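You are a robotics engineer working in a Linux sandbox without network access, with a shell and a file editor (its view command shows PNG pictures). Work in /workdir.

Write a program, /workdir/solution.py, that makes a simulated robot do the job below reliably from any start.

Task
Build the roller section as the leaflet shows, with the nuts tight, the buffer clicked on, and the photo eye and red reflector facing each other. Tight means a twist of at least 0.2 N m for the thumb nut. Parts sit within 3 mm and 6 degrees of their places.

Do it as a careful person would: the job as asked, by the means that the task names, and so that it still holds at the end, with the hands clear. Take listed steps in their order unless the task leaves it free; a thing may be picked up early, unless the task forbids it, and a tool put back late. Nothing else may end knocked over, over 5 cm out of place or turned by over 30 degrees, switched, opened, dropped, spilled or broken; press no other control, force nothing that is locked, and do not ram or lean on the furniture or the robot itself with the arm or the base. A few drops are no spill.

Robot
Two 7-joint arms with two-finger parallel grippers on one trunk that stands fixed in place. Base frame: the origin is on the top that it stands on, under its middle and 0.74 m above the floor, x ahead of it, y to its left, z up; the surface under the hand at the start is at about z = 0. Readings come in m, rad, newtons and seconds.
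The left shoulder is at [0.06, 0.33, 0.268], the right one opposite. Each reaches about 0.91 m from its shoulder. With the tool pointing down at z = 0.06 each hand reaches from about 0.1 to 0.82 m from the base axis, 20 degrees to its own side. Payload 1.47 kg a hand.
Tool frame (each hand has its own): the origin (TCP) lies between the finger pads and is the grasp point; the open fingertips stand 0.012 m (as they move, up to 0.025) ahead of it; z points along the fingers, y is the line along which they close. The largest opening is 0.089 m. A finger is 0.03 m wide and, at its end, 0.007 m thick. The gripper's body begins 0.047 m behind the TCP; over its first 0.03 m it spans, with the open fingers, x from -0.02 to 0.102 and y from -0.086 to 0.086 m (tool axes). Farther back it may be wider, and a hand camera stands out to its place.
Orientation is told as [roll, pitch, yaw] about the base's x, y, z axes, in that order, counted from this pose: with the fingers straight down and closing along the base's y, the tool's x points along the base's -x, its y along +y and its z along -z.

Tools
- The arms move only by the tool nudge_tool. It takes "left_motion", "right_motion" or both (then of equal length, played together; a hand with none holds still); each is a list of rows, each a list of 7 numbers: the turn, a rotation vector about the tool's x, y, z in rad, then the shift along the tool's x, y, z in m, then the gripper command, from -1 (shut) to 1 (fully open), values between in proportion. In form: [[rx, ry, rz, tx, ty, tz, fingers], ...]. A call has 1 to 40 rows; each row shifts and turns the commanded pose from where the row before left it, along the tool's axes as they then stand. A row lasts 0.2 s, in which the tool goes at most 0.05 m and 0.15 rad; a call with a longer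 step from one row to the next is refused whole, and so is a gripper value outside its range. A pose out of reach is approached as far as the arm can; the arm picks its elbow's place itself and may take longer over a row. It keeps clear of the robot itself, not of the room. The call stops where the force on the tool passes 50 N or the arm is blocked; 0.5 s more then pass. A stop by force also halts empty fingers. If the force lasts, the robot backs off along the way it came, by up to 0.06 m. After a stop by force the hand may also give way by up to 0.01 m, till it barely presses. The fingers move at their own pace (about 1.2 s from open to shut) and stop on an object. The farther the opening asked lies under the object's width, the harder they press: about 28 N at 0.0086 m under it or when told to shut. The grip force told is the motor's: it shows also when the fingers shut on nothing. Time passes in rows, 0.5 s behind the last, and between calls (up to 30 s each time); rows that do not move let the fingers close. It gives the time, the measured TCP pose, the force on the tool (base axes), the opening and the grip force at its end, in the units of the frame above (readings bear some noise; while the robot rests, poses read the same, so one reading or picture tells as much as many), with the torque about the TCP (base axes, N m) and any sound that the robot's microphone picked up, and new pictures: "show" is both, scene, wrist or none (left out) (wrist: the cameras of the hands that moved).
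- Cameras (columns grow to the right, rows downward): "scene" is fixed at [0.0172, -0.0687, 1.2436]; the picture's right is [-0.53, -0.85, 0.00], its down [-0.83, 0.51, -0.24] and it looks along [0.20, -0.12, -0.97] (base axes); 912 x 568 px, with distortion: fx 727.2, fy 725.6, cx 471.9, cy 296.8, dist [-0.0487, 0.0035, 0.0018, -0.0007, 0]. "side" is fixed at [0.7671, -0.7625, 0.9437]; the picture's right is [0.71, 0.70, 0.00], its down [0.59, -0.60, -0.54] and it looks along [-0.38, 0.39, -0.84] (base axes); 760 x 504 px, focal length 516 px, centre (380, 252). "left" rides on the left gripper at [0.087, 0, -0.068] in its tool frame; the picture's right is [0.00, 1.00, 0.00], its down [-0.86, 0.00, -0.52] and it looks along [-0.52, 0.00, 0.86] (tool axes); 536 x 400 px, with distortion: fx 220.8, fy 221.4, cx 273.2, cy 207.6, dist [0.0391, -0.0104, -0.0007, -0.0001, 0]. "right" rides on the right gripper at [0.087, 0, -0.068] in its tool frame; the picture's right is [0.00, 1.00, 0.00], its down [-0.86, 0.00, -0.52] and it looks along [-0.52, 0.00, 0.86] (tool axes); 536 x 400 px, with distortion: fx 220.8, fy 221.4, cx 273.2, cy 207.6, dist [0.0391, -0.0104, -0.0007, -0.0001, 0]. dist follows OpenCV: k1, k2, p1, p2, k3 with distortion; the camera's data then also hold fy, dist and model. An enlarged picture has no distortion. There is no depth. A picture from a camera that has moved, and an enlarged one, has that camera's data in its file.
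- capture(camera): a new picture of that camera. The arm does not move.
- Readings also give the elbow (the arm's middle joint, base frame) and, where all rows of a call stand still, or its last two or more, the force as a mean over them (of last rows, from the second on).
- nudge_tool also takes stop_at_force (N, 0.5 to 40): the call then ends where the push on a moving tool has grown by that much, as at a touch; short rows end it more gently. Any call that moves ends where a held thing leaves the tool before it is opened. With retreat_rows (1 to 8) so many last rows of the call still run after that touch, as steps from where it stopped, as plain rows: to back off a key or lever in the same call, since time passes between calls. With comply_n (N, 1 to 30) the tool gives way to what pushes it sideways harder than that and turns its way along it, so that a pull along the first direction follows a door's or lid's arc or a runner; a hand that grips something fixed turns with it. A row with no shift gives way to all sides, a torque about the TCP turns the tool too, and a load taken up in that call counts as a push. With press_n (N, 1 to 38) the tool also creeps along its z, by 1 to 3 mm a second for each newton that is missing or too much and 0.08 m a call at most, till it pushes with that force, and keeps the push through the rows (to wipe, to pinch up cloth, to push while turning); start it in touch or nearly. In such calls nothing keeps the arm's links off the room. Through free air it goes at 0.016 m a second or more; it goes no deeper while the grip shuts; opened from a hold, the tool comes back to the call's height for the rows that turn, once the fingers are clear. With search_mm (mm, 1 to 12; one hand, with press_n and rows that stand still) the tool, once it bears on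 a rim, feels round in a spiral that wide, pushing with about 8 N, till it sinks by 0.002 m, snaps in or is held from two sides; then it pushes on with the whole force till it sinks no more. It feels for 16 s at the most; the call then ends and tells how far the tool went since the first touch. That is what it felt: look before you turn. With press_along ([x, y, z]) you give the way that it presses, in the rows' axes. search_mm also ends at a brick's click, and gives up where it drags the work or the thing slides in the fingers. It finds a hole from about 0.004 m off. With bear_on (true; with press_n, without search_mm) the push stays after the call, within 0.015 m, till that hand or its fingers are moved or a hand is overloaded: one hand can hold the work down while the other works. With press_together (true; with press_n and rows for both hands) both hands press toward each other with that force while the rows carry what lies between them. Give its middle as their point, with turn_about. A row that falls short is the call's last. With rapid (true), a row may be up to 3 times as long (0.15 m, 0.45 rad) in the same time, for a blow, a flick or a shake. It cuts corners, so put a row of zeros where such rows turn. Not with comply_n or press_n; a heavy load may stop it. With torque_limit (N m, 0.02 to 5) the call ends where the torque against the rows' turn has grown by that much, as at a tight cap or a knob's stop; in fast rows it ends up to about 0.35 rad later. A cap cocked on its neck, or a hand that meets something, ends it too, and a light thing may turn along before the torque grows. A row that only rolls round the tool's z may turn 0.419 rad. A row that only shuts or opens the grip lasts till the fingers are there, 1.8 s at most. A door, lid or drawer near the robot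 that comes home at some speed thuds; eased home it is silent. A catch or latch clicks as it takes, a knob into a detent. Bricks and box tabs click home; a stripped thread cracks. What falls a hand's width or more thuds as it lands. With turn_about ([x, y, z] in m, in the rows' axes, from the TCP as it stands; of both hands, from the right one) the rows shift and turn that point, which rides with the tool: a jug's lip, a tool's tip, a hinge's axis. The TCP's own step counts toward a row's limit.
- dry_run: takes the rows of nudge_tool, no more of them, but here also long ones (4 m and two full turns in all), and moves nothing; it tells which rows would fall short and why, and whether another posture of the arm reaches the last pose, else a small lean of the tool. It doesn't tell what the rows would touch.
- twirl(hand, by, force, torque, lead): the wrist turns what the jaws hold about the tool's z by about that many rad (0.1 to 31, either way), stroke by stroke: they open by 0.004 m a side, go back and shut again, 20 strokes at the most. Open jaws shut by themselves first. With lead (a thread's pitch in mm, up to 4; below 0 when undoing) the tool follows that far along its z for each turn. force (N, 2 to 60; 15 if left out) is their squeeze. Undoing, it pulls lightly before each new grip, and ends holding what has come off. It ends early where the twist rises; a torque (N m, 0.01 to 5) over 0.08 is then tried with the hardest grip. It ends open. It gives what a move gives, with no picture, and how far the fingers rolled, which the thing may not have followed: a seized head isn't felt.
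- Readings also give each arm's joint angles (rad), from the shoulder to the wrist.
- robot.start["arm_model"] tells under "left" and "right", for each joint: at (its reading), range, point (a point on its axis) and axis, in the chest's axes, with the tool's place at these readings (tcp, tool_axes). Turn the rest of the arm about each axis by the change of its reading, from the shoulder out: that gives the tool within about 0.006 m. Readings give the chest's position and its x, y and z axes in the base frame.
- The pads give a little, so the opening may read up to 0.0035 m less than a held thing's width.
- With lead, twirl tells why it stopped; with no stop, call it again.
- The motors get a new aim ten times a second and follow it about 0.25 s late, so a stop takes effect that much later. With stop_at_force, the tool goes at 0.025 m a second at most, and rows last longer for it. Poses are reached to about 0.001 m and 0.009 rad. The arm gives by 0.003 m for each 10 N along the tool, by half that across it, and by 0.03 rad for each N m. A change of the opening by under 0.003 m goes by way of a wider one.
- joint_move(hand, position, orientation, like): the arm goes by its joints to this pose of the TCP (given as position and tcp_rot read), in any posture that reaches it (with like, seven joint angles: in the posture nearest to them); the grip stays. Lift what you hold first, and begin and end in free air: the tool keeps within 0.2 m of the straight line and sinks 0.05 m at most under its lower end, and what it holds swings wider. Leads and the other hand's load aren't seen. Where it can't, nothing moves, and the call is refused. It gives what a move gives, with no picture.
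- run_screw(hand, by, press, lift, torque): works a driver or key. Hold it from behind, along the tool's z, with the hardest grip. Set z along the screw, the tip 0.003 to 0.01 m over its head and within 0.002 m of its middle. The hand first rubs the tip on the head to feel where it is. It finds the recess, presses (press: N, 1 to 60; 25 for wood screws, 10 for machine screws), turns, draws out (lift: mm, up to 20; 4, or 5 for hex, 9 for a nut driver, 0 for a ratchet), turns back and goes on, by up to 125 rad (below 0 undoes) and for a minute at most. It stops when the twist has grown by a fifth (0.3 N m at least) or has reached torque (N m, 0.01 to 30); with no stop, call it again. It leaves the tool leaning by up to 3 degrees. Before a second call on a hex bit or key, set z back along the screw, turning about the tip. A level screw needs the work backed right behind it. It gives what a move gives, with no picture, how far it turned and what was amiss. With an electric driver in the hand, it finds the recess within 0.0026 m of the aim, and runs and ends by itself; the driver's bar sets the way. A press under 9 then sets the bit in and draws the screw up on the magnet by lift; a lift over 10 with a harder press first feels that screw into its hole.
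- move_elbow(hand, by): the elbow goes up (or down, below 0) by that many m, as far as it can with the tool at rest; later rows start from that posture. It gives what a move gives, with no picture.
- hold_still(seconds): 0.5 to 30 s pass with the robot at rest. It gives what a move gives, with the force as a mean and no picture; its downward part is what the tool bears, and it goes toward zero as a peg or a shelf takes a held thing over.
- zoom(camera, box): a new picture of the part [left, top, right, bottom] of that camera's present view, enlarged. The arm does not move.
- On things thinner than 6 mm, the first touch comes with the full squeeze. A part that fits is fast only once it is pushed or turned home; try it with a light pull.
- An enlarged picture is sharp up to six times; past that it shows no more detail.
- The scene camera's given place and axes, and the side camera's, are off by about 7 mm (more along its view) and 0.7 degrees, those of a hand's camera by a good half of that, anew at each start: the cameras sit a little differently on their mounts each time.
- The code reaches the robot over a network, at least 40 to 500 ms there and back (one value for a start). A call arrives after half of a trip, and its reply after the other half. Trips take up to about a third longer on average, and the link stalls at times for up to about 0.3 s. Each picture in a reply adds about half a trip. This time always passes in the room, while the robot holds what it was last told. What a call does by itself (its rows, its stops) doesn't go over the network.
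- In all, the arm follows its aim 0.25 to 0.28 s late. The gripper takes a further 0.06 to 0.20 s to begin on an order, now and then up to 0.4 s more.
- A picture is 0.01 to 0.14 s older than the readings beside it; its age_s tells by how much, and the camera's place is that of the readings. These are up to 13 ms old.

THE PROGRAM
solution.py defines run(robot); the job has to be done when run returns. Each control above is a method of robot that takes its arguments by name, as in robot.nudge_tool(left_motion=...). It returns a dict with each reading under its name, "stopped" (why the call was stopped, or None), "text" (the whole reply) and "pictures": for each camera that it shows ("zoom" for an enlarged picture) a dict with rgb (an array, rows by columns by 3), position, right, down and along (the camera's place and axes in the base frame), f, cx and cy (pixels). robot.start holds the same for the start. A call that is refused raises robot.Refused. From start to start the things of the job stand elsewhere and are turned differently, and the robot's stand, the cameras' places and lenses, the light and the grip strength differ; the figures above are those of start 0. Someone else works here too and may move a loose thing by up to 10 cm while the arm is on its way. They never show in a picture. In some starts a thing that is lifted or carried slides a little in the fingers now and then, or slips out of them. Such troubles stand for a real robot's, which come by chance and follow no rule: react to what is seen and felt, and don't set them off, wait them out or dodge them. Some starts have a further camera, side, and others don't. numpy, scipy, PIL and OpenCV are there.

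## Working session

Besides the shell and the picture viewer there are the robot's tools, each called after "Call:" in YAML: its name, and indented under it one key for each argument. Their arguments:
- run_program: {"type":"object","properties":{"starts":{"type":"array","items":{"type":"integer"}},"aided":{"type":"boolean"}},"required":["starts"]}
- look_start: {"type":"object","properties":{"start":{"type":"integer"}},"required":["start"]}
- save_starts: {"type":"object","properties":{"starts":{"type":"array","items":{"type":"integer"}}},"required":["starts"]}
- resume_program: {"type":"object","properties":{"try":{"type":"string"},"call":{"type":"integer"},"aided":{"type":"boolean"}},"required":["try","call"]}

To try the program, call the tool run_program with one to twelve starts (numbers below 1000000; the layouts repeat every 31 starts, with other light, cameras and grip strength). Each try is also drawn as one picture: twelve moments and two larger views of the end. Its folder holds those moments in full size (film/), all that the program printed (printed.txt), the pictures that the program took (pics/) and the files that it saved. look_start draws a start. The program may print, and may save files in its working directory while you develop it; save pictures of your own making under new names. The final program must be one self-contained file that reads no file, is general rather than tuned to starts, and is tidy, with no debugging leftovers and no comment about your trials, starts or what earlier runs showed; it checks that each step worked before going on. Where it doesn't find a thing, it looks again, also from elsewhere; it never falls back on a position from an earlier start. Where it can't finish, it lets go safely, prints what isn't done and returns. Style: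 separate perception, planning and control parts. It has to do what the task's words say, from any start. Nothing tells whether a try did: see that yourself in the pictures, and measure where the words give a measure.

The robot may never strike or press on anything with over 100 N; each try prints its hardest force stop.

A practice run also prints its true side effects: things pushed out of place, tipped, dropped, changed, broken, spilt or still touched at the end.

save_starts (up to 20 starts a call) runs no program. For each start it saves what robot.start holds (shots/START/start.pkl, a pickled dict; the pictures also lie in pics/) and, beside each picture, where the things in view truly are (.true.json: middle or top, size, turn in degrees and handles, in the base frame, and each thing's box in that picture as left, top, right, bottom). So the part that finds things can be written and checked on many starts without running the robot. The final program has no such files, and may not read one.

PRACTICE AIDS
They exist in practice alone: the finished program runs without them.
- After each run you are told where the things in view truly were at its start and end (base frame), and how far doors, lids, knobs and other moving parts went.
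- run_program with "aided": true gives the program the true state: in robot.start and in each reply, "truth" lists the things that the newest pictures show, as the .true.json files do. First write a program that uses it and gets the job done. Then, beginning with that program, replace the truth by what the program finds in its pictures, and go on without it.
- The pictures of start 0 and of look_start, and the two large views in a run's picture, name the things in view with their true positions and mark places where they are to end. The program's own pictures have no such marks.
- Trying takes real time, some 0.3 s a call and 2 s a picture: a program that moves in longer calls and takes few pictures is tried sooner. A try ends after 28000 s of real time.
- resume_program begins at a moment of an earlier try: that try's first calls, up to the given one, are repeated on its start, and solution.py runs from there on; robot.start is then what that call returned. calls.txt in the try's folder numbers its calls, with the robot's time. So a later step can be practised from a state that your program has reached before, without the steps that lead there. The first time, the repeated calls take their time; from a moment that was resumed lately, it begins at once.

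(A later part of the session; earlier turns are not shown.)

```bash
cd /workdir && cat src/33_askew.py src/34_scene.py
```

```text
class Clues:
    """What one view shows of a part's colour, and of edges that the known things do not account for."""

    def __init__(self, view, kind, known):
        self.view, self.tint = view, view.tint(kind.tint)
        expected = np.zeros_like(view.directions)
        for thing in known:
            line = Outline(view, thing.kind.shape, thing.pose, [each for each in known if each is not thing], 10 ** 4)
            if thing.kind is STEEL_ROLLER and line.share > 0:
                along = unit(np.diff(view.project(moved(thing.pose, [(-0.02, 0, 0), (0.02, 0, 0)])), axis=0)[0])
                cover(expected, view, thing.kind.shape.solids[:1], thing.pose, (-doubled(along)).tolist())
            for pixel, normal in zip(*line.project(thing.pose)):
                cv2.circle(expected, np.round(pixel).astype(int).tolist(), 3, doubled(normal).tolist(), -1)
        open_view = unexplained(view, [thing for thing in known if thing.kind is LEAFLET])
        novelty = 1 - 0.8 * np.clip((unit(view.directions) * expected).sum(axis=2), 0.0, 1.0)
        self.edges = (view.directions * (novelty * (0.3 + 0.7 * open_view))[..., None]).astype(np.float32)
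        busy = cv2.GaussianBlur(np.linalg.norm(self.edges, axis=2) ** 2, (0, 0), 6)
        self.hints = cv2.GaussianBlur(self.tint, (0, 0), 2) * (0.03 + np.minimum(busy, 0.3)) * open_view

    def read(self, image, local):
        """The image's values at points in the camera's axes (three rows), zero outside it, and which points are inside."""
        view = self.view
        middle = (view.centre + view.camera.skew * view.focal + 0.5).astype(np.float32)
        scale = np.float32(view.focal) / np.maximum(local[2], np.float32(0.01))
        columns, rows = ((local[axis] * scale + middle[axis]).astype(np.int32) for axis in (0, 1))
        framed = (columns > 2) & (columns < view.size[0] - 3) & (rows > 2) & (rows < view.size[1] - 3)
        return image.ravel().take((rows * view.size[0] + columns) * framed) * framed, framed

    def local(self, points):
        return moved(inverse(self.view.pose), points).T.astype(np.float32)


def turned(turns, points):
    """All points under all turns: an array of axes by turns by points."""
    return (turns.transpose(1, 0, 2).reshape(-1, 3).astype(np.float32) @ points.T.astype(np.float32)).reshape(3, len(turns), -1)


class Swarm:
    """Many guesses at the pose of a part that may lie any way on top of the known things, bred till a few are left."""

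    def __init__(self, kind, views, known, area):
        self.kind, self.area, self.relief = kind, area, area.relief(known)
        self.clues = [Clues(view, kind, known) for view in views]
        self.random = np.random.default_rng(0)
        shape = kind.shape
        edges = self.random.permutation(len(shape.edge_points))[:{NUT: 260, RED_ROLLER: 700, STEEL_ROLLER: 700}.get(kind, 130)]
        self.points, self.tangents = shape.edge_points[edges] - shape.middle, shape.tangents[edges]
        self.sides = np.array([shape.first[edges], shape.second[edges]], np.float32)
        self.sharp, self.weights = shape.sharp[edges], shape.edge_weights[edges]
        faces = self.random.permutation(np.flatnonzero(shape.face_tints == kind.tint))[:40]
        self.inside = 0.8 * (shape.face_points[faces] - shape.middle)
        self.skin = self.random.permutation(shape.skin)[:80] - shape.middle

    def hinted_points(self, count):
        """Points in space, drawn where the views agree that there is something of the part's colour."""
        points = np.zeros((300000, 3))
        points[:, :2] = self.random.uniform(self.area.low, self.area.high, (len(points), 2))
        points[:, 2] = self.relief[self.area.cells(points)] + 4 * MM + self.random.exponential(0.02, len(points))
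        hints, framed = np.sum([clue.read(clue.hints, clue.local(points)) for clue in self.clues], axis=0, dtype=float)
        weights = (hints / np.maximum(framed, 2)) ** 4 + 1e-15
        return points[self.random.choice(len(points), count, p=weights / weights.sum())]

    def first_guesses(self, count):
        """Turns and middles of the part laid along pairs of hinted points."""
        points, length = self.hinted_points(1500), 2 * self.kind.shape.radius
        distances = np.linalg.norm(points[:, None] - points, axis=2)
        pairs = np.argwhere((distances > 0.25 * length) & (distances < 0.95 * length))
        starts, ends = points[pairs[self.random.integers(len(pairs), size=count)].T] if len(pairs) else (points, points + MM)
        along, count = unit(ends - starts), len(starts)
        pitches = -np.arcsin(along[:, 2]) * (1.0 if length > 0.12 else self.random.random(count))
        headings = np.column_stack([self.random.normal(0, 0.25, count), pitches, np.arctan2(along[:, 1], along[:, 0])])
        attitudes = np.array(self.kind.attitudes)[self.random.integers(len(self.kind.attitudes), size=count), :3, :3]
        slack = (0.9 * length - np.linalg.norm(ends - starts, axis=1)) * self.random.uniform(-0.5, 0.5, count)
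        return Rotation.from_euler("xyz", headings).as_matrix() @ attitudes, (starts + ends) / 2 + slack[:, None] * along

    def outline_match(self, clue, turns, middles, blur):
        """For each guess, how well its outline runs along the clue's edges, and how much of it is in the picture."""
        view = clue.view
        eyes = np.einsum("nji,nj->ni", turns, view.eye - middles).astype(np.float32)
        first, second = (eyes @ side.T > (side * self.points).sum(axis=1) for side in self.sides)
        chosen = np.flatnonzero((first ^ second) | (first & second & self.sharp))
        guess, edge = np.divmod(chosen, len(self.points))
        weights = self.weights[edge] * np.where((first ^ second).take(chosen), 1.0, 0.4)
        points, tangents = (turned(view.pose[:3, :3].T @ turns, each).reshape(3, -1).take(chosen, axis=1)
                            for each in (self.points, self.tangents))
        points += clue.local(middles).take(guess, axis=1)
        dx, dy = tangents[:2] * points[2] - points[:2] * tangents[2]
        spread = max(0.8, blur / view.pixel_size(np.array([*middles[0, :2], 0.03])))
        grain, framed = clue.read(cv2.GaussianBlur(clue.edges, (0, 0), spread).view(np.complex64), points)
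        agreement = (grain.real * (dy * dy - dx * dx) - grain.imag * 2 * dx * dy) / (dx * dx + dy * dy + 1e-12)
        total, matched, seen = (np.bincount(guess, weights * each, len(turns)) for each in (1.0, agreement, framed))
        return np.array([matched, seen]) / np.maximum(total, 1.0)

    def rated(self, turns, middles, blur):
        """The middles, raised out of the known things, and how well each guess meets the clues."""
        skin = np.moveaxis(turned(turns, self.skin), 0, -1) + middles[:, None]
        sunk = (self.relief[self.area.cells(skin)] - skin[..., 2]).max(axis=1)
        middles = middles + np.maximum(sunk - 1.5 * MM, 0.0)[:, None] * UP
        edges, shares = sum(self.outline_match(clue, turns, middles, blur) for clue in self.clues)
        colours = 0.0
        for clue in self.clues:
            inside = turned(clue.view.pose[:3, :3].T @ turns, self.inside) + clue.local(middles)[..., None]
            colours += clue.read(clue.tint, inside)[0].mean(axis=1)
        floating = np.clip(-sunk / 0.06 - 0.1, 0.0, 0.6)
        return middles, np.maximum(edges, 0.0) * colours / np.maximum(shares, 1.7) ** 2 * (1 - floating)

    def fittest(self, turns, middles, ratings, count):
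        """The best guesses, without those that are nearly the same as a better one."""
        order = np.argsort(-ratings)[:20 * count]
        spans = np.abs(turns[order] * (self.kind.shape.high - self.kind.shape.low) / 2).reshape(-1, 9)
        ups = turns[order, 2] * 6 * MM * (self.kind not in ROLLERS)
        marks = np.column_stack([middles[order], spans * (1 if self.kind not in ROLLERS else np.tile([1, 0, 0], 3)), ups])
        chosen = []
        for index, mark in enumerate(marks):
            if len(chosen) < count and (not chosen or np.abs(marks[chosen] - mark).max(axis=1).min() > 4 * MM):
                chosen.append(index)
        return turns[order[chosen]], middles[order[chosen]]

    def poses(self):
        turns, middles = self.first_guesses(8000)
        turns, middles = self.fittest(turns, *self.rated(turns, middles, 3 * MM), 120)
        halves = (self.kind.shape.high - self.kind.shape.low) / 2
        levers = np.sqrt(halves @ halves - halves ** 2)
        for spread, count in ((6, 80), (5, 50), (4, 30), (3, 20), (2, 14), (1.5, 10), (1, 8)):
            brood = 4000 // len(turns)
            steps = self.random.normal(0, spread * MM, (len(turns), brood, 6)) * self.random.random((len(turns), brood, 1))
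            steps[:, 0], steps[..., 0] = 0.0, steps[..., 0] * max(1.0, halves[0] / 0.03)
            swings = Rotation.from_rotvec((steps[..., 3:] / levers).reshape(-1, 3)).as_matrix()
            middles = (middles[:, None] + steps[..., :3] @ turns.transpose(0, 2, 1)).reshape(-1, 3)
            turns = np.repeat(turns, brood, axis=0) @ swings
            middles, ratings = self.rated(turns, middles, (0.5 + 0.4 * spread) * MM)
            best = ratings.reshape(-1, brood).argmax(axis=1) + np.arange(0, len(turns), brood)
            turns, middles = self.fittest(turns[best], middles[best], ratings[best], count)
        return [pose_of(middle - rotation @ self.kind.shape.middle, rotation) for rotation, middle in zip(turns, middles)]


def settled(thing, views, known):
    """The same part lying flat, if that is much the same pose or explains the views as well."""
    kind = thing.kind
    pose, attitude = max(itertools.product([thing.pose @ same for same in kind.symmetries], kind.attitudes),
                         key=lambda pair: pair[0][2, :3] @ pair[1][2, :3])
    if pose[2, :3] @ attitude[2, :3] > 0.97:
        flat = grounded(kind, spot_under(pose @ inverse(attitude)), attitude, views, known, 3 * MM, 0.02)
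        apart = np.abs(moved(pose, kind.shape.corners)[:, 2] - moved(flat.pose, kind.shape.corners)[:, 2]).max()
        if flat.score > (0.6 if apart < 4 * MM else 0.92) * thing.score:
            return flat
    return thing


def turned_over(thing, views, known):
    """Whether a rail or a buffer really lies the other way up. Its outline is much the same, so what tells is how many
    edges each way accounts for."""
    def accounted(pose):
        lines = outlines(thing.kind.shape, pose, views, known, points=10 ** 4)
        return sum((line.support(pose) - 0.3) * line.weights.sum() for line in lines)

    return thing.kind in (RAIL, BUFFER) and accounted(thing.pose @ FLIP) > accounted(thing.pose)


def find_anyhow(kind, views, known, area, guesses=()):
    """What may be a part of this kind in the area, however it lies, the surest first."""
    found = find_parts(kind, views, known, 1, area, kind.attitudes)
    if not found or found[0].score < 0.85:
        freedom = np.array([4 * MM] * 3 + [0.2] * 3)
        for guess in [thing.pose for thing in (*found, *guesses)] + Swarm(kind, views, known, area).poses():
            pose, lines = fit(kind.shape, guess, views, known, freedom, reaches=(3, 2, 1.5, 1))
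            thing = Thing(kind, plainest(kind, pose), judged(kind, pose, lines, known).score, askew=True)
            if thing.score > LIKELY and not any(overlap(thing, each) for each in known):
                found.append(thing)
    found = [settled(thing, views, known) if thing.askew else thing for thing in distinct(found)[:2]]
    for thing in found:
        if turned_over(thing, views, known):
            thing.pose = thing.pose @ FLIP
    return found


class Scene:
    """What is known to stand on the table. Parts that are built in are kept by their places on the plate."""

    def __init__(self, plate, views):
        self.plate, self.built, self.loose = plate, [], []
        self.table = find_table(views)
        self.leaflet = find_leaflet(views, plate, self.table)

    @property
    def assembly(self):
        return [self.plate] + [Thing(step.kind, self.plate.pose @ step.place) for step in self.built]

    @property
    def things(self):
        return self.assembly + ([self.leaflet] if self.leaflet else []) + self.loose

    def without(self, thing):
        return [each for each in self.things if each is not thing]

    def loose_of(self, kind):
        return [thing for thing in self.loose if thing.kind is kind]

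    def lacking(self, kind):
        return kind.count - sum(thing.kind is kind for thing in self.things)

    def add_parts(self, views, kinds):
        """Looks in these views for the upright parts of these kinds that are not yet known."""
        for kind in kinds:
            if self.lacking(kind) > 0:
                self.loose += find_parts(kind, views, self.things, self.lacking(kind), self.table)

    def take_stock(self, views):
        """Finds all loose things. The rollers hide the rack, and the rack tells how high they lie, so they come twice."""
        self.add_parts(views, (RAIL, BAR, *ROLLERS, RACK))
        rollers = [thing for thing in self.loose if thing.kind in ROLLERS]
        for roller in rollers:
            again = grounded(roller.kind, spot_under(roller.pose), np.eye(4), views, self.without(roller), 8 * MM, 0.03)
            roller.pose, roller.score = again.pose, again.score
        self.loose = [thing for thing in self.loose if thing not in rollers or thing.score > SURE]
        self.add_parts(views, PARTS)

    def follow(self, thing, views):
        """A loose thing as these views show it near its known pose, or None if too little of it is in view."""
        others = self.without(thing)
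        views = [line.view for line in outlines(thing.kind.shape, thing.pose, views, others, 2) if line.share > 0.6]
        if not views:
            return None
        now = judged(thing.kind, *fit(thing.kind.shape, thing.pose, views, others, resting(4 * MM, 0.1)), others)
        if now.score < SURE:
            now = surest([now, refined(thing.kind, thing.pose, views, others, 12 * MM, 0.15)])
        return best_of_lookalikes(now, views, others) if thing.kind in (EYE, REFLECTOR) and not thing.askew else now

    def refresh(self, views):
        """Brings the loose things in these views up to date, and returns those that have gone from their places."""
        gone = []
        for thing in self.loose:
            now = self.follow(thing, views)
            if now and now.score > 0.42 and not (thing.askew and now.score < 0.8 * thing.score):
                thing.pose, thing.score = now.pose, now.score
            elif now and now.score < 0.25 and thing.kind is not RACK:
                gone.append(thing)
        return gone

    def confirm(self, thing, view):
        """Whether a close view, which may show only a piece of a loose thing, has it in its known pose."""
        others = self.without(thing)
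        pose, lines = fit(thing.kind.shape, thing.pose, [view], others, resting(2 * MM, 0.03), reaches=(2.5, 1.5, 1))
        print("  near", thing.kind.name, round(edge_support(pose, lines) / thing.kind.clarity, 2), [round(l.share, 2) for l in lines], np.round((pose - thing.pose)[:2, 3] / MM, 1))
        if edge_support(pose, lines) < 0.45 * thing.kind.clarity or gap(pose, thing.pose)[0] > 4 * MM:
            return False
        thing.pose = between(thing.pose, pose, 0.5)
        return True

    def refresh_plate(self, views, also=(), far=False):
        """Follows shifts of the plate. It is recognised by all that is built on it, and then measured by its own edges,
        since the parts have some play. Tells whether it was recognised."""
        kind, before, others = assembly_kind(tuple(self.built)), self.plate.pose, self.loose + list(also)
        now = judged(kind, *fit(kind.shape, before, views, others, resting(3 * MM, 0.015)), others)
        if now.score < SURE:
            guesses = [before, *(snap(kind.shape, before, views, others, 0.11, 0.6, 5) if far else ())]
            now = surest([now] + [refined(kind, guess, views, others, 20 * MM, 0.1) for guess in guesses])
        if now.score < 0.42:
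            return False
        others += [Thing(step.kind, now.pose @ step.place) for step in self.built]
        pose, lines = fit(PLATE.shape, now.pose, views, others, resting(3 * MM, 0.015), reaches=(2.5, 1.5, 1, 1))
        if sum(line.share for line in lines) < 0.12 or edge_support(pose, lines) < 0.45:
            pose = now.pose
        print("  plate", round(now.score, 2), np.round((pose - before)[:2, 3] / MM, 1))
        self.plate.pose = between(before, pose, 0.6) if gap(before, pose)[0] < 2.5 * MM else pose
        return True

    def is_at(self, step, pose):
        """Whether a part in this pose is at a step's place; a nut may still be up on its thread."""
        error = min((inverse(self.plate.pose @ step.place) @ pose @ same for same in step.kind.symmetries),
                    key=lambda error: -np.trace(error))
        angles = rotation_vector(error) * (step.kind not in ROLLERS, 1, step.kind is not NUT)
        return (np.linalg.norm(error[:2, 3]) < 5 * MM and abs(error[2, 3]) < 3.5 * MM + THREAD_LENGTH * (step.kind is NUT)
                and np.linalg.norm(angles[:2]) < 0.25 and abs(angles[2]) < 0.09)

    def shows_built(self, step, views):
        """Whether these views show a built-in part at its place."""
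        place = self.plate.pose @ step.place
        others = [thing for thing in self.things if not np.array_equal(thing.pose, place)]
        freedom = np.array([4 * MM, 4 * MM, 2 * MM, 0.02, 0.02, 0.1])
        guesses = [shift(z=THREAD_LENGTH) @ place, place] if step.kind is NUT else [place]
        found = surest(judged(step.kind, *fit(step.kind.shape, guess, views, others, freedom), others) for guess in guesses)
        print("  verify", round(found.score, 2), np.round((inverse(self.plate.pose) @ (found.pose - place))[:3, 3] / MM, 1), round(np.degrees(wrapped(yaw_of(found.pose) - yaw_of(place))), 1))
        return found.score > 0.5 and self.is_at(step, found.pose) and not (step.kind is RAIL and turned_over(found, views, others))


def slip_in_hand(kind, guess, view):
    """How a gripped part has slid along the pads (in the tool's axes) and turned between them, as far as a view tells.

    The camera sees a nut only well enough to tell the sum of its two slides, and a bar has no marks along it."""
    axes = view.tool[:3, [2, 0, 1]]
    freedom = np.array([4 * MM, 4 * MM, 1.5 * MM, 0.02, 0.02, 0.1])
    best = judged(kind, *fit(kind.shape, guess, [view], (), freedom, axes, (2.5, 1.5, 1, 1)), ())
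    for pose in snap(kind.shape, guess, [view], (), 14 * MM, 0.45, 2, axes):
        slid = judged(kind, *fit(kind.shape, pose, [view], (), freedom, axes, (1.5, 1, 1)), ())
        best = slid if slid.score > 1.1 * best.score else best
    across, _, forward = view.tool[:3, :3].T @ (best.pose - guess)[:3, 3]
    pitch = rotation_vector(best.pose @ inverse(guess)) @ view.tool[:3, 1]
    print("  in hand", kind.name, round(best.score, 2), round(across / MM, 1), round(forward / MM, 1), round(np.degrees(pitch), 1))
    if kind is NUT:
        across, forward = min(across + forward, 0.0), max(across + forward, 0.0)
    least = (np.inf if kind is BAR else 3.5 * MM, 2.2 * MM, 0.07 if kind in ROLLERS else 3 * MM / kind.shape.radius)
    slip = np.array([across, forward, pitch])
    return slip * (np.abs(slip) > least) * (best.score > 0.3)
```

```bash
cd /workdir && cat src/40_plan.py
```

```text
# ======================================================================================================================
# Planning: reach, clearance, routes, and which hand takes which part where
# ======================================================================================================================

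TRAVEL_HEIGHT, LONG_PART_HEIGHT, SURVEY_HEIGHT, LOWEST_HOVER = 0.17, 0.25, 0.36, 0.145
ROW_SHIFT, ROW_TURN = 0.045, 0.14
MOST_ROLL = 2.6
AMPLE = 0.03


def to_polar(hand, tool):
    """The tool's reach, bearing and height about the shoulder, the wrist's roll, and the tool's lean (two numbers)."""
    offset = tool[:2, 3] - SHOULDERS[hand][:2]
    bearing = np.arctan2(offset[1], offset[0])
    local = turn(z=-bearing) @ tool @ FINGERS_DOWN
    lean = unit(np.cross(UP, local[:3, 2])) * np.arccos(np.clip(local[2, 2], -1.0, 1.0))
    return np.array([np.linalg.norm(offset), bearing, tool[2, 3], wrapped(yaw_of(turn(*-lean) @ local) - np.pi), *lean[:2]])


def from_polar(hand, polar):
    reach, bearing, height, roll, *lean = polar
    return flat_pose(*SHOULDERS[hand][:2], bearing, height) @ shift(reach) @ turn(*lean) @ turn(z=roll + np.pi) @ FINGERS_DOWN


def stretch(hand, tool):
    """How far the wrist is from the shoulder."""
    wrist = tool[:3, 3] - WRIST_BEHIND * tool[:3, 2] - SHOULDERS[hand]
    along = wrist @ tool[:3, 2]
    return float(np.hypot(along, np.linalg.norm(wrist - along * tool[:3, 2]) - WRIST_ASIDE))


def in_reach(hand, tool):
    return 0.15 < stretch(hand, tool) < 0.615


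def strain(hand, tool):
    """A cost for poses near the limits of the arm, infinite beyond them."""
    _, bearing, _, roll, *_ = to_polar(hand, tool)
    if not in_reach(hand, tool) or abs(roll) > MOST_ROLL or abs(bearing) > 2.0:
        return np.inf
    length = stretch(hand, tool)
    return 0.1 * abs(roll) + 2 * max(0.0, abs(roll) - 2.1) + 15 * max(0.0, length - 0.55, 0.2 - length)


def hover_over(hand, tool, kind):
    """Where the hand waits and looks before it goes to this pose, or None if it can't get high enough."""
    hover = tool @ shift(z=-0.1)
    for height in np.arange(LONG_PART_HEIGHT if kind in LONG_PARTS else TRAVEL_HEIGHT, LOWEST_HOVER, -0.02):
        hover[2, 3] = height
        if in_reach(hand, hover):
            return hover
    return None


class Room:
    """The things in the way, as points."""

    def __init__(self, things, shapes=(STAND,)):
        self.points = np.vstack([shape.skin for shape in shapes] + [moved(thing.pose, thing.kind.shape.skin) for thing in things])

    def clearances(self, pose, boxes):
        """How far each of the boxes (lower and upper corners in this pose's axes) is from things and from the table."""
        middles, halves = boxes.mean(axis=1), (boxes[:, 1] - boxes[:, 0]) / 2
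        heights = moved(pose, middles)[:, 2] - halves @ np.abs(pose[2, :3])
        local = moved(inverse(pose), self.points[self.points[:, 2] > heights.min() - AMPLE])
        local = local[((local > boxes[:, 0].min(axis=0) - AMPLE) & (local < boxes[:, 1].max(axis=0) + AMPLE)).all(axis=1)]
        outside = np.maximum(np.abs(local[:, None] - middles) - halves, 0.0)
        return np.sqrt((outside * outside).sum(axis=2).min(axis=0, initial=AMPLE ** 2)), heights

    def round_hand(self, tool, opening):
        """The clearance of the fingers, and that of the rest of the hand."""
        distances, heights = self.clearances(tool, hand_boxes(round(opening / MM)))
        fingers = distances[:FINGER_BOXES].min() if heights[:FINGER_BOXES].min() > 0.9 * MM else 0.0
        return fingers, min(distances[FINGER_BOXES:].min(), heights[FINGER_BOXES:].min())

    def round_part(self, kind, pose):
        return np.min(self.clearances(pose, np.array([[kind.shape.low, kind.shape.high]])))


SHOULDER_ROOM = Room([], [SHOULDER_SWEEP])


def route(room, hand, start, end, opening, load=None):
    """Tool poses between two polar ones along which the hand and its load keep clear, or None."""
    def clearance(tool):
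        if not in_reach(hand, tool):
            return 0.0
        spaces = [*room.round_hand(tool, opening)]
        if load:
            spaces += [each.round_part(load.kind, tool @ inverse(load.hold)) for each in (room, SHOULDER_ROOM)]
        return min(spaces)

    ends = [from_polar(hand, polar) for polar in (start, end)]
    at_ends = min(clearance(tool) for tool in ends)
    wanted = np.clip(at_ends - 2 * MM, 3 * MM, 16 * MM)

    def clear(tool):
        space = clearance(tool)
        return space >= wanted or (space >= at_ends and gap(tool, ends[0])[0] < 0.1 and tool[2, 3] > start[2] + 0.02)

    for height, reach, rolls in itertools.product((0.0, 0.23, 0.3, SURVEY_HEIGHT), (None, 0.45, 0.33), range(3)):
        first, last = start.copy(), end.copy()
        for corner in (first, last):
            corner[0], corner[2] = reach or corner[0], max(corner[2], height)
        middle = (first + last) / 2
        middle[3] = (middle[3], start[3], end[3])[rolls]
        poses = polar_path(hand, [start, first, middle, last, end])
        if all(map(clear, poses[:-1])):
            return poses
    return None


def polar_path(hand, corners):
    """Tool poses a row apart along straight lines in polar coordinates."""
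    poses = []
    for a, b in zip(corners, corners[1:]):
        change = b - a
        rows = max(np.linalg.norm([change[0], change[1] * max(a[0], b[0]), change[2]]) / ROW_SHIFT,
                   np.linalg.norm([change[1] + change[3], *change[4:]]) / ROW_TURN)
        count = int(np.ceil(rows * 1.02 - 1e-6))
        poses += [from_polar(hand, a + change * (k + 1) / count) for k in range(count)]
    return poses or [from_polar(hand, corners[-1])]


def upright(kind, pose):
    return plainest(kind, pose)[2, 2] > 0.99


def extent(kind, pose, direction):
    """Where a part in this pose begins and ends along a direction."""
    along = moved(pose, kind.shape.corners) @ direction
    return along.min(), along.max()


def closing_directions(kind, pose):
    """The directions, not too steep, along which the fingers can close on a part, each with a cost."""
    if abs(pose[2, 2]) > 0.8 and kind.spin >= 4:
        return [((pose @ spin)[:3, 1], 0.0) for spin in spins(kind.spin)]
    return [(way * pose[:3, axis], 0.0 if axis == 1 else 1.0) for axis in range(3) for way in (1, -1)
            if abs(pose[2, axis]) < 0.72 and kind.shape.high[axis] - kind.shape.low[axis] < WIDEST - 4 * MM]


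def rests(kind, pose, closing):
    """The attitudes in which a part that is held along this direction can be laid down, each with the turn about that
    direction that it takes."""
    level = unit(closing * (1, 1, 0))
    squared = swinging(closing, level) @ pose_of(rotation=pose[:3, :3])
    axis = squared[:3, np.abs(closing @ pose[:3, :3]).argmin()]
    for tip in wrapped(np.arctan2(np.cross(axis, UP) @ level, axis @ UP), np.pi / 2) + np.array([0, -np.pi / 2, np.pi / 2]):
        rest = turn(*level * tip) @ squared
        if abs(tip) < 1.6 and np.ptp(extent(kind, rest, UP)) < 0.1:
            yield rest, tip


def quarter_turns(kind, pose):
    """How often a part that lies flat must be laid on another face before it stands upright."""
    return 0 if upright(kind, pose) else 1 if plainest(kind, pose)[2, 2] > -0.5 else 2


@dataclass(eq=False)
class Grasp:
    """A way to hold a part: hold is the tool's pose in the part's axes, rest the attitude in which it can then be laid
    down, and sag how far it has slid toward the fingertips."""
    kind: Kind
    hold: np.ndarray
    width: float
    cost: float
    rest: np.ndarray
    sag: float = 0.0


def grasp_on(kind, pose, closing, rest, lean=0.0, offset=0.0, rise=0.0):
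    """The grasp with the fingers closing along this direction and leaning about it, or None if the pads would miss.

    The fingers are drawn back where they would touch the ground, now or when the part is laid down."""
    down = unit(closing[2] * closing - UP)
    axes = pose_of(rotation=np.column_stack([np.cross(closing, down), closing, down])) @ turn(y=lean)
    across, forward = axes[:3, 0], axes[:3, 2]
    near, far = extent(kind, pose, closing)
    depth = kind.depth if lean == 0 and upright(kind, pose) else max(kind.depth, 7 * MM)
    tips = pose[:3, 3] + closing * ((near + far) / 2 - pose[:3, 3] @ closing) + depth * forward + offset * across
    for up in (-down, pose[:3, :3] @ rest[2, :3]):
        lowest = tips @ up - 0.015 * abs(across @ up)
        tips = tips + up * max(0.0, extent(kind, pose, up)[0] + 2 * MM - lowest)
    tool = shift(*(tips - rise * down - tip_reach(far - near) * forward)) @ axes
    points = moved(inverse(tool) @ pose, np.vstack([kind.shape.edge_points, kind.shape.face_points]))
    touched = points[(np.abs(points[:, 0]) < 0.012) & (np.abs(points[:, 1]) > (far - near) / 2 - 0.3 * MM)]
    if tip_reach(far - near) - touched[:, 2].min(initial=np.inf) < 4.5 * MM:
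        return None
    return Grasp(kind, inverse(pose) @ tool, far - near, 50 * abs(offset) + 400 * rise, rest)


LEANS = np.radians([0, -15, 15, -28, 30, -35, 45, 55, 62])
QUARTER_TURN_COST = 6.0


def plain_grasps(thing, rise=0.0):
    """The grasps from straight above on a part that lies flat."""
    for closing, cost in closing_directions(thing.kind, thing.pose):
        for offset in thing.kind.offsets if abs(closing @ thing.pose[:3, 0]) < 0.5 else (0.0,):
            grasp = grasp_on(thing.kind, thing.pose, closing, pose_of(rotation=thing.pose[:3, :3]), 0.0, offset, rise)
            if grasp:
                grasp.cost += cost
                yield grasp


def giving_grasps(thing):
    """For a part that one hand can't turn upright, the grasps that leave the other hand room to take it over:
    a long part is held off its middle, and a nut that lies on its head by its collar."""
    if thing.kind in LONG_PARTS:
        return [grasp for grasp in plain_grasps(thing) if abs(grasp.hold[0, 3]) > LONG_OFFSETS[-2] - MM]
    if thing.kind is NUT and thing.pose[2, 2] < -0.99:
        return [Grasp(NUT, spin @ shift(z=-3.2 * MM - tip_reach(COLLAR)), COLLAR, 0.0, pose_of(rotation=thing.pose[:3, :3]))
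                for spin in spins(NUT.spin)]
    return []


def all_grasps(thing, cramped):
    """The grasps by which a part can be laid elsewhere, the cheapest first; the quarter turns still needed after it count
    toward the cost. With cramped, those that take hold of it further from its middle."""
    kind, pose, grasps = thing.kind, thing.pose, []
    for closing, cost in closing_directions(kind, pose):
        offsets = kind.offsets if abs(closing @ pose[:3, 0]) < 0.5 else (0.0,)
        places = [(offset, 0.0) for offset in offsets]
        if cramped:
            further = max(offsets) * 1.4 + 6 * MM
            places = list(itertools.product((*offsets[:3], further, -further), (0.0, 3.5 * MM, 7 * MM, 12 * MM)))
        for rest, tip in rests(kind, pose, closing):
            turns = quarter_turns(kind, rest)
            if not thing.askew and abs(tip) > 0.1 and turns >= quarter_turns(kind, pose):
                continue
            for lean, (offset, rise) in itertools.product(LEANS, places):
                grasp = LEANS.min() - 0.01 < lean + tip < LEANS.max() + 0.01 and grasp_on(kind, pose, closing, rest, lean, offset, rise)
                if grasp:
                    grasp.cost += cost + 3 * max(abs(lean), abs(lean + tip)) + QUARTER_TURN_COST * turns
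                    grasps.append(grasp)
    return sorted(grasps, key=lambda grasp: grasp.cost)


@dataclass(eq=False)
class Access:
    """How a hand gets to a tool pose: from which hover and direction, and how wide its open fingers are there."""
    hand: str
    tool: np.ndarray
    hover: np.ndarray
    back: np.ndarray
    opening: float
    cost: float

    def before(self, tool, distance):
        return shift(*distance * self.back) @ tool

    def way_in(self):
        return [self.before(self.tool, distance) for distance in (NEAR, NEARER, 0.0)]

    def resembles(self, access):
        distance, angle = gap(self.tool, access.tool)
        return self.hand == access.hand and distance < 5 * MM and angle < 0.12


@dataclass(eq=False)
class Transfer:
    """One hand takes a thing and brings it to a target pose: its place, a spot on the table from which it can go on,
    or a pose in the air where the other hand takes it over, by the grasp and the access in taking."""
    thing: Thing
    grasp: Grasp
    pick: Access
    put: Access
    target: np.ndarray
    final: bool = False
    taking: tuple = ()

    @property
    def cost(self):
        return self.grasp.cost + self.pick.cost + self.put.cost


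PICK_GAPS, RELEASE_GAPS = np.array([12, 8, 5, 3.5, 2.4, 1.6]) * MM, np.array([8, 5, 2.5]) * MM
NEAR, NEARER = 0.06, 0.032
MEETINGS, MEETING_DISTANCE = ((0.4, 0.24), (0.34, 0.27), (0.45, 0.3)), 0.11


def access(room, hand, grasp, pose, gaps, least):
    """The way to a part in this pose with the best of the fingers' gaps, or None where there is no room for it."""
    tool = pose @ grasp.hold
    cost = strain(hand, tool)
    hover = hover_over(hand, tool, grasp.kind) if cost < np.inf else None
    if hover is None or room.round_hand(tool, min(WIDEST, grasp.width + 2 * gaps[-1]))[1] < 5 * MM:
        return None
    openings = np.minimum(WIDEST, grasp.width + 2 * gaps)
    (fingers, body), opening = max(((room.round_hand(tool, opening), float(opening)) for opening in openings),
                                   key=lambda entry: min(entry[0][0], entry[0][1] / 3))
    if fingers < least or body < 5 * MM:
        return None
    for back in (UP, -tool[:3, 2]):
        way = (shift(*NEARER / 2 * back) @ tool, shift(*NEARER * back) @ tool, shift(*NEAR * back) @ tool, hover)
        spaces = np.min([room.round_hand(above, opening) for above in way], axis=0)
        if spaces[0] >= least and spaces[1] >= 5 * MM:
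            crowding = 3 * max(0.0, 1 - fingers / gaps[1]) + 3 * max(0.0, 1 - min(body, spaces[1]) / (20 * MM))
            crowding += 2 * (SHOULDER_ROOM.round_hand(tool, opening)[1] < 2 * MM)
            return Access(hand, tool, hover, back, opening, cost + crowding)
    return None


def picking(room, hand, grasp, pose):
    """Rollers lie close together, but they are round and guide the fingers in."""
    return access(room, hand, grasp, pose, PICK_GAPS, (0.2 if grasp.kind in ROLLERS else 1.5) * MM)


def in_the_air(hand, tool, opening):
    """The way to a pose in free air, along the fingers."""
    return Access(hand, tool, tool @ shift(z=-MEETING_DISTANCE), -tool[:3, 2], opening, strain(hand, tool))


class Planner:
    """Lists the transfers that bring a step's part to its place, or nearer to it, the best first.

    Parts that have fallen or lie on the plate come first, before anything is built over them."""

    def __init__(self, scene, step, busy_hand):
        self.scene, self.busy_hand = scene, busy_hand
        self.room = Room(scene.things)
        self.parts = scene.loose_of(step.kind)
        self.astray = [thing for thing in self.parts if not self._ready(thing) or extent(thing.kind, thing.pose, UP)[0] > 8 * MM]
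        self.placing_room = Room([thing for thing in scene.things if thing not in self.astray[:1]])
        self.places = [scene.plate.pose @ step.place @ spin for spin in spins(step.kind.spin)]
        self._placings = {}

    @staticmethod
    def _ready(thing):
        return not thing.askew and upright(thing.kind, thing.pose)

    def _ranked(self, transfers):
        return sorted(transfers, key=lambda transfer: transfer.cost + 0.3 * (transfer.pick.hand != self.busy_hand))

    def transfers(self):
        for parts in (self.astray, [thing for thing in self.parts if thing not in self.astray]):
            yield from self._ranked(transfer for thing in parts for transfer in self._onward(thing, self.room))
            for cramped in (False, True):
                for thing in parts:
                    yield from self._detours(thing, cramped)

    def placing(self, hand, grasp, place):
        key = hand, (place @ grasp.hold).round(4).tobytes()
        if key not in self._placings:
            self._placings[key] = access(self.placing_room, hand, grasp, place, RELEASE_GAPS, 0.2 * MM)
        return self._placings[key]

    def twirlings(self):
        """The grasp on a nut that sits at the start of its thread, and the ways to it; first those from which the hand
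        has room to turn to either side."""
        raised = [shift(z=THREAD_LENGTH) @ place for place in self.places]
        grasp, ranked = next(plain_grasps(Thing(NUT, raised[0]))), []
        for hand in HANDS:
            ways = [self.placing(hand, grasp, place) for place in raised]
            costs = np.array([way.cost if way else 10.0 for way in ways])
            swept = np.mean([np.roll(costs, by) for by in range(-2, 3)], axis=0) + (hand != self.busy_hand)
            ranked += [(cost, way) for cost, way in zip(swept, ways) if way]
        return grasp, [way for _, way in sorted(ranked, key=lambda entry: entry[0])]

    def _onward(self, thing, room):
        """The transfers that take a part that lies flat to its place, or to the other hand if it has to be turned."""
        if thing.askew:
            return
        for grasp, hand in itertools.product(plain_grasps(thing) if self._ready(thing) else giving_grasps(thing), HANDS):
            if self._ready(thing):
                puts = [(put, place, True) for place in self.places for put in [self.placing(hand, grasp, place)] if put]
            else:
                puts = list(self._meetings(thing, hand, grasp))
            pick = puts and picking(room, hand, grasp, thing.pose)
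            if pick:
                yield Transfer(thing, grasp, pick, *min(puts, key=lambda entry: entry[0].cost))

    def _meetings(self, thing, hand, grasp):
        """Where the hand can hold a part out, leaning to its own side, so that the other one gets it nearer upright by
        leaning to the other side."""
        kind = thing.kind
        angle, rise = (np.pi / 2, 5 * MM) if kind is NUT else (np.pi / 4, 0.0)
        lean = turn(x=-OUTWARD[hand] * angle)
        for (x, z), spin in itertools.product(MEETINGS, spins(2)):
            put = in_the_air(hand, shift(x, 0.0, z) @ lean @ spin @ FINGERS_DOWN, grasp.width + 20 * MM)
            target = put.tool @ inverse(grasp.hold)
            rest = lean @ pose_of(rotation=target[:3, :3])
            if quarter_turns(kind, rest) >= quarter_turns(kind, thing.pose) or self.room.round_part(kind, target) < 0.02:
                continue
            takings = [(taken, in_the_air(other(hand), target @ taken.hold, taken.width + 24 * MM))
                       for taken in plain_grasps(Thing(kind, rest), rise) if abs(taken.hold[0, 3] + grasp.hold[0, 3]) < MM]
            taking = min(takings, key=lambda entry: entry[1].cost)
            put.cost += taking[1].cost
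            if put.cost < np.inf:
                yield put, target, False, taking

    def _detours(self, thing, cramped):
        """The transfers that lay a part elsewhere on the table. They are checked in batches, as that takes time."""
        grasps = all_grasps(thing, cramped)
        for first in range(0, len(grasps), 40):
            picks = [(grasp, pick) for grasp in grasps[first:first + 40] for hand in HANDS
                     for pick in [picking(self.room, hand, grasp, thing.pose)] if pick]
            for grasp, pick in sorted(picks, key=lambda entry: entry[0].cost + entry[1].cost)[:8]:
                for put, target in itertools.islice(self.set_downs(pick.hand, grasp, thing), 1):
                    yield Transfer(thing, grasp, pick, put, target)

    def _can_go_on(self, thing, room):
        if self._ready(thing) or giving_grasps(thing):
            return any(onward.cost < 7 for onward in self._onward(thing, room))
        turns = quarter_turns(thing.kind, thing.pose)
        return any(picking(room, hand, grasp, thing.pose) for grasp in all_grasps(thing, False)
                   if grasp.cost < QUARTER_TURN_COST * turns for hand in HANDS)

    def set_downs(self, hand, grasp, absent=None, going_on=True):
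        """The ways to free spots on the table, and the part's poses there; with going_on, only spots from which a hand
        can go on with it."""
        others = self.scene.without(absent)
        for target in itertools.islice(self._spots(others, hand, grasp), 24 if going_on else 200):
            there = Thing(grasp.kind, plainest(grasp.kind, target))
            room = Room(others + [there])
            put = access(room, hand, grasp, target, RELEASE_GAPS, 2 * MM)
            if put and (not going_on or self._can_go_on(there, room)):
                yield put, target

    def _spots(self, others, hand, grasp):
        """Poses of a held part on the table, those with the most room and the easiest reach first."""
        kind, table = grasp.kind, self.scene.table
        area = Map((0.1, max(table.low[1] + 0.05, -0.62)), (0.62, min(table.high[1] - 0.05, 0.62)), 4 * MM)
        free = area.free_space(Room(others).points)
        hands = [each for each in HANDS if in_reach(each, shift(z=0.1) @ self.places[0] @ FINGERS_DOWN)]
        places = np.array(list(itertools.product(*(np.arange(low, high, 0.02) for low, high in zip(area.low, area.high)))))
        reaches = {each: np.linalg.norm(places - SHOULDERS[each][:2], axis=1) for each in HANDS}
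        awkward = {each: 15 * np.maximum(np.abs(reach - 0.43) - 0.13, 0.0) for each, reach in reaches.items()}
        costs = awkward[hand] + np.min([awkward[each] for each in hands or HANDS], axis=0)
        wanted = 0.06 if upright(kind, grasp.rest) and abs((grasp.rest @ grasp.hold)[2, 2]) > 0.9 else 0.11
        found = []
        for yaw in np.arange(0, 2 * np.pi, np.pi / 8):
            rest = turn(z=yaw - yaw_of(grasp.rest @ grasp.hold)) @ laid(kind, grasp.rest)
            outline = moved(rest, kind.shape.skin[::max(1, len(kind.shape.skin) // 120)])[:, :2]
            spaces = sample(free, (places[:, None] + outline - area.low) / area.cell, cv2.BORDER_CONSTANT).min(axis=1)
            total = np.where(spaces > 0.012, costs + 2.4 * np.maximum(1 - spaces / wanted, 0.0), np.inf)
            for _ in range(4):
                index = total.argmin()
                target = shift(*places[index]) @ rest
                found.append((total[index] + strain(hand, target @ grasp.hold), target))
                total[np.linalg.norm(places - places[index], axis=1) < 0.07] = np.inf
        return [target for cost, target in sorted(found, key=lambda entry: entry[0]) if cost < np.inf]
```

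```bash
cd /workdir && cat src/50_arm.py src/dev_tail.py mk
```

```text
# ======================================================================================================================
# Control: one arm
# ======================================================================================================================

SHUT = -1.0
MOST_ROWS = 40


class Trouble(Exception):
    """Something did not go as planned; the step may be tried again."""


class Link:
    """The robot, its latest readings, and the sounds that it has heard."""

    def __init__(self, robot):
        self.robot, self.reading, self.sounds = robot, robot.start, ""

    def call(self, name, **arguments):
        """Calls a control that gives readings, and returns why it stopped, if it did."""
        try:
            self.reading = getattr(self.robot, name)(**arguments)
        except self.robot.Refused as refusal:
            raise Trouble(f"the robot refused a call ({refusal})") from refusal
        self.sounds += str(self.reading.get("heard") or "")
        return self.reading["stopped"]


class Arm:
    """One arm. load is the grasp by which it holds a part, and inside the access by which it has gone in among things."""

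    def __init__(self, link, hand):
        self.link, self.hand, self.camera = link, hand, Camera()
        self.load, self.inside = None, None
        self.lens = link.robot.start["pictures"][hand]
        self.aim, self.grip = self.pose, self._grip_for(self.opening)

    def _read(self, name):
        return self.link.reading[f"{self.hand}_{name}"]

    @property
    def pose(self):
        return pose_of(self._read("position"), Rotation.from_euler("xyz", self._read("tcp_rot")).as_matrix()) @ FINGERS_DOWN

    @property
    def opening(self):
        return self._read("opening")

    @property
    def polar(self):
        """The polar pose, with the roll counted the way the last joint has really turned."""
        polar = to_polar(self.hand, self.pose)
        joint = OUTWARD[self.hand] * self._read("joint angles")[6]
        polar[3] = joint + wrapped(polar[3] - joint)
        return polar

    @property
    def holding(self):
        return self.load is not None and self.opening > min(self.load.width - 6 * MM, 12 * MM)

    @property
    def held(self):
        """The part in the fingers, as a list."""
        return [Thing(self.load.kind, self.pose @ inverse(self.load.hold))] if self.load else []

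    @property
    def wound_up(self):
        """Whether the first and the third joint have drifted against each other, which uses up their range."""
        angles = self._read("joint angles")
        return abs(angles[0] - angles[2]) > 1.3

    @staticmethod
    def _grip_for(opening):
        return float(np.clip(2 * opening / WIDEST - 1, SHUT, 1.0))

    def _rows(self, poses, longest=ROW_SHIFT, widest=ROW_TURN):
        """Rows through the poses. They start from the measured pose, which takes out the error of the last move."""
        here = between(self.aim, self.pose, 0.5)
        here[:3, 3] = self.pose[:3, 3]
        rows = []
        for pose in poses:
            distance, angle = gap(here, pose)
            count, start = max(1, int(np.ceil(max(distance / longest, angle / widest) - 0.05))), here
            for k in range(count):
                there = between(start, pose, (k + 1) / count)
                change = inverse(here) @ there
                rows.append([*map(float, rotation_vector(change)), *map(float, change[:3, 3]), self.grip])
                here = there
        return rows

    def _still(self, count):
        return [[0.0] * 6 + [self.grip]] * count

    def _play(self, rows, **options):
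        for first in range(0, len(rows), MOST_ROWS):
            stopped = self.link.call("nudge_tool", **{f"{self.hand}_motion": rows[first:first + MOST_ROWS]}, **options)
            if stopped:
                self.aim = self.pose
                return stopped
        return None

    def reaches(self, poses):
        """Asks the robot whether the tool can go through these poses from where it is."""
        rows = self._rows(poses, np.inf, np.inf)
        try:
            return f"{self.hand} hand would fall short" not in self.link.robot.dry_run(**{f"{self.hand}_motion": rows})
        except self.link.robot.Refused:
            return False

    def move(self, *poses):
        """Goes through the poses in free air."""
        for way in (poses, poses[-1:]):
            stopped = self._play(self._rows(way) + self._still(2))
            distance, angle = gap(self.pose, poses[-1])
            arrived = not stopped and distance < 0.008 and angle < 0.06
            self.aim = poses[-1] if arrived else self.pose
            if arrived:
                return
            if stopped or distance > 0.05:
                break
        if self.load and not self.holding:
            raise Trouble(f"the {self.load.kind.name} has slipped out of the fingers")
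        raise Trouble(f"the {self.hand} arm did not get where it should ({stopped or 'it fell short'})")

    def settle(self, goal, tolerance=0.7 * MM):
        """Corrects the pose until this one is met."""
        for _ in range(4):
            distance, angle = gap(self.pose, goal)
            if np.linalg.norm((self.pose - goal)[:2, 3]) < tolerance and distance < 3 * MM and angle < 0.007:
                break
            self.move(goal)

    def approach(self, goal, force):
        """Goes slowly to this pose, or till it meets this force. Tells how far before the pose it ended."""
        direction = unit((goal - self.pose)[:3, 3])
        if not self._play(self._rows([goal], 0.01) + self._still(1), stop_at_force=force):
            self.aim = goal
        return (goal - self.pose)[:3, 3] @ direction

    def lower(self, height, force):
        """Goes straight down to this height, or till it meets this force."""
        self.approach(pose_of((*self.pose[:2, 3], height), between(self.aim, self.pose, 0.5)[:3, :3]), force)

    def unwind(self):
        """Takes the posture that leaves the joints the most range. The hand has to be high over the table."""
        half = -OUTWARD[self.hand] * float(self.polar[1]) / 2
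        with contextlib.suppress(Trouble):
            self.link.call("joint_move", hand=self.hand, position=list(self._read("position")),
                           orientation=list(self._read("tcp_rot")), like=[half, 0.1, half, 1.55, 0.0, 1.5, 0.0])
        self.aim = self.pose

    def press(self, force, rows=2, **options):
        """Pushes straight down with this force."""
        stopped = self._play(self._still(rows), press_n=force, press_along=(-self.pose[2, :3]).tolist(), **options)
        self.aim = self.pose
        return stopped

    def set_opening(self, opening, wait=True):
        """Without wait, the fingers go there during the next move."""
        self.grip = self._grip_for(opening)
        if wait:
            self._play(self._still(2))

    def feel_in(self, width):
        """Presses lightly and feels round for a hole. Tells whether the held part sank into one or is held by one."""
        return "held from two sides" in (self.press(8, search_mm=width / MM) or "")

    def twirl(self, torque, lead):
        """Turns what is between the fingers on. Tells how far, and why it stopped, if it did."""
        stopped = self.link.call("twirl", hand=self.hand, by=31, force=15, torque=torque, lead=lead / MM)
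        self.aim, self.grip = self.pose, self._grip_for(self.opening)
        return self.link.reading.get("fingers rolled", 0.0), stopped or ""

    def look(self, thing=None, share=0.56):
        """An enlarged view of this thing, or else of the table under the hand, that takes this share of the picture."""
        size = np.array(self.lens["rgb"].shape[1::-1])
        middle, half = np.array([size[0] / 2, 0.0]), share * size / 2
        if thing:
            local = moved(inverse(self.pose @ self.camera.mount) @ thing.pose, thing.kind.shape.corners)
            pixels = local[:, :2] / np.maximum(local[:, 2:], 0.01) * self.lens["f"] + (self.lens["cx"], self.lens["cy"])
            low, high = np.clip([pixels.min(axis=0) - 25, pixels.max(axis=0) + 25], 0, size)
            half = size / 2 * np.clip(((high - low) / size).max(), 0.3, 0.85)
            middle = np.array([(low[0] + high[0]) / 2, max((low[1] + high[1]) / 2, high[1] - half[1])])
        middle = np.clip(middle, half, size - half)
        reply = self.link.robot.zoom(camera=self.hand, box=[round(float(edge)) for edge in (*(middle - half), *(middle + half))])
        return View(reply["pictures"]["zoom"], self.camera, self.pose, self.opening)


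# ---- development recorder
import os, pickle, resource, time, traceback
DEV = dict(MODE)


class Recorder:
    def __init__(self, robot):
        self._robot, self.start, self.Refused = robot, robot.start, robot.Refused
        self.log = [("start", {}, self._slim(robot.start))]
        self.t = 0.0

    @staticmethod
    def _slim(reply):
        return {k: ({c: {a: b for a, b in p.items() if a != "rgb"} for c, p in v.items()} if k == "pictures" else v) for k, v in reply.items()}

    def __getattr__(self, name):
        def call(**kw):
            reply = getattr(self._robot, name)(**kw)
            self.log.append((name, kw, self._slim(reply)))
            self.t = reply.get("t", self.t)
            if len(self.log) % 25 == 0:
                self.save()
            return reply
        return call

    def save(self):
        pickle.dump(self.log, open("log.pkl", "wb"))


_run, _print = run, print


def run(robot):
    global print, STEPS
    cv2.setNumThreads(1)
    rec = Recorder(robot)
    notes = open("notes.txt", "w", buffering=1)

    def print(*a):
        text = " ".join(map(str, a))
        notes.write(f"[{len(rec.log) - 1} t={rec.t:.0f} cpu={time.process_time():.0f}] {text}\n")
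        if not text.startswith(" ") and not text.endswith(": done"):
            _print(f"[{len(rec.log) - 1}]", text[:200])
    rng = np.random.default_rng(int(abs(sum(robot.start["left_joint angles"]) + sum(robot.start["right_joint angles"])) * 1e4) + DEV.get("seed", 0))
    print(" env", {k: v for k, v in os.environ.items() if "THREAD" in k})
    if "groups" in DEV:
        DEV["steps"] = DEV["groups"][rng.integers(len(DEV["groups"]))]
        print("steps", DEV["steps"])
    if "steps" in DEV:
        STEPS = [STEPS[i] for i in DEV["steps"]]
    if DEV.get("quick"):
        Builder.tighten = lambda self, step: None
    pick, tried = Builder.pick, []

    def pick_and_drop(self, transfer):
        pick(self, transfer)
        arm, kind, step = self.arm, transfer.thing.kind, STEPS[len(self.done)]
        print(" picked", kind.name, arm.hand, "final" if transfer.final else "handover" if transfer.taking else "detour", "cost", round(transfer.cost, 1),
              "lean", round(np.degrees(np.arccos(min(1, -transfer.pick.tool[2, 2])))), "at", np.round(transfer.thing.pose[:3, 3], 3), "width", round(arm.opening / MM, 1))
        if tried.count(step) >= DEV.get("repeat", {}).get(kind.name, 1) or not transfer.final or not (DEV.get("tumble") or DEV.get("drop")):
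            return
        tried.append(step)
        luck = rng.random()
        if kind.name not in DEV.get("kinds", [kind.name]):
            return
        if luck < DEV.get("tumble", 0) and kind not in (*LONG_PARTS, *ROLLERS):
            put, target = self.choose_spot(step)
            for _ in range(60):
                angle = np.radians(rng.uniform(70, 120)) * rng.choice([-1, 1])
                lean = turn(y=angle)
                tool = put.hover @ lean
                tool[2, 3] = rng.uniform(0.09, 0.17)
                poses = strain(arm.hand, tool) < 3 and min(Room(self.scene.things).round_hand(tool, 0.06)) > 0.012 and self.way(arm.hand, arm.polar, tool, 0.06, arm.load)
                if poses and arm.reaches(thinned(poses)):
                    break
            else:
                return
            arm.move(*poses)
        elif luck < DEV.get("tumble", 0) + DEV.get("drop", 0):
            poses = self.way(arm.hand, arm.polar, transfer.put.hover, arm.opening, arm.load)
            arm.move(*poses[:1 + int(len(poses) * rng.random() ** 0.6)])
        else:
            return
        print("TEST DROP", kind.name, np.round(arm.pose[:3, 3], 3), np.round(arm.held[0].pose[2, :3], 2))
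        arm.set_opening(arm.opening + 0.025)
        arm._play(arm._still(3))
        arm.set_opening(0.0)
        raise Trouble("test drop")
    Builder.pick = pick_and_drop
    advance, flipped = Builder.advance, []

    def flip_first(self, step):
        if step.kind is NUT and not flipped and DEV.get("flipnut"):
            flipped.append(1)
            options, room = [], Room(self.scene.things)
            for thing, hand, spin in itertools.product(self.scene.loose_of(NUT), HANDS, spins(2)):
                lean = turn(x=-OUTWARD[hand] * np.pi / 2)
                for grasp in plain_grasps(thing, 5 * MM):
                    way = picking(room, hand, grasp, thing.pose)
                    put = in_the_air(hand, shift(0.4, 0, 0.24) @ lean @ spin @ FINGERS_DOWN, 0.046)
                    target = put.tool @ inverse(grasp.hold)
                    taking = min(((g, in_the_air(other(hand), target @ g.hold, 0.04)) for g in giving_grasps(Thing(NUT, lean @ pose_of(rotation=target[:3, :3])))), key=lambda e: e[1].cost)
                    if way:
                        options.append(Transfer(thing, grasp, way, put, target, False, taking))
            self.transfer = transfer = min(options, key=lambda t: t.cost)
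            self.use(transfer.pick.hand)
            self.close_in(transfer)
            self.pick(transfer)
            self.hand_over(transfer)
            self.set_down(*self.choose_spot(step))
            self.forget(self.scene.loose[-1])
            print("TEST FLIP done")
        advance(self, step)
    Builder.advance = flip_first
    init = Builder.__init__

    def keep(self, r):
        init(self, r); rec.builder = self
    Builder.__init__ = keep
    bearings = Builder.get_bearings

    def noted(self):
        bearings(self)
        pickle.dump(([(t.kind.name, t.pose, t.score) for t in self.scene.things], self.scene.table.low, self.scene.table.high,
                     {h: (a.camera.mount, a.camera.skew, a.camera.table_colour) for h, a in self.arms.items()}), open("scene.pkl", "wb"))
        print("stock lacking:", [k.name for k in (*PARTS, RACK) if self.scene.lacking(k) > 0], "weak:", [(t.kind.name, round(t.score, 2)) for t in self.scene.things if t.score < 0.5])
    Builder.get_bearings = noted
    try:
        _run(rec)
    except Exception:
        _print(traceback.format_exc()[-900:])
    print("end; done", len(rec.builder.done), "t", round(rec.t), "cpu", round(time.process_time()), "MB", resource.getrusage(0).ru_maxrss // 1024)
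    rec.save()
#!/bin/sh
# ./mk            final build;  ./mk "dict(...)"  development build
cd /workdir; cat src/[0-9]*.py > solution.py
if [ -n "$1" ]; then sed "s/dict(MODE)/$1/" src/dev_tail.py >> solution.py; fi
python3 -c "import ast;ast.parse(open('solution.py').read())" && wc -l solution.py
```

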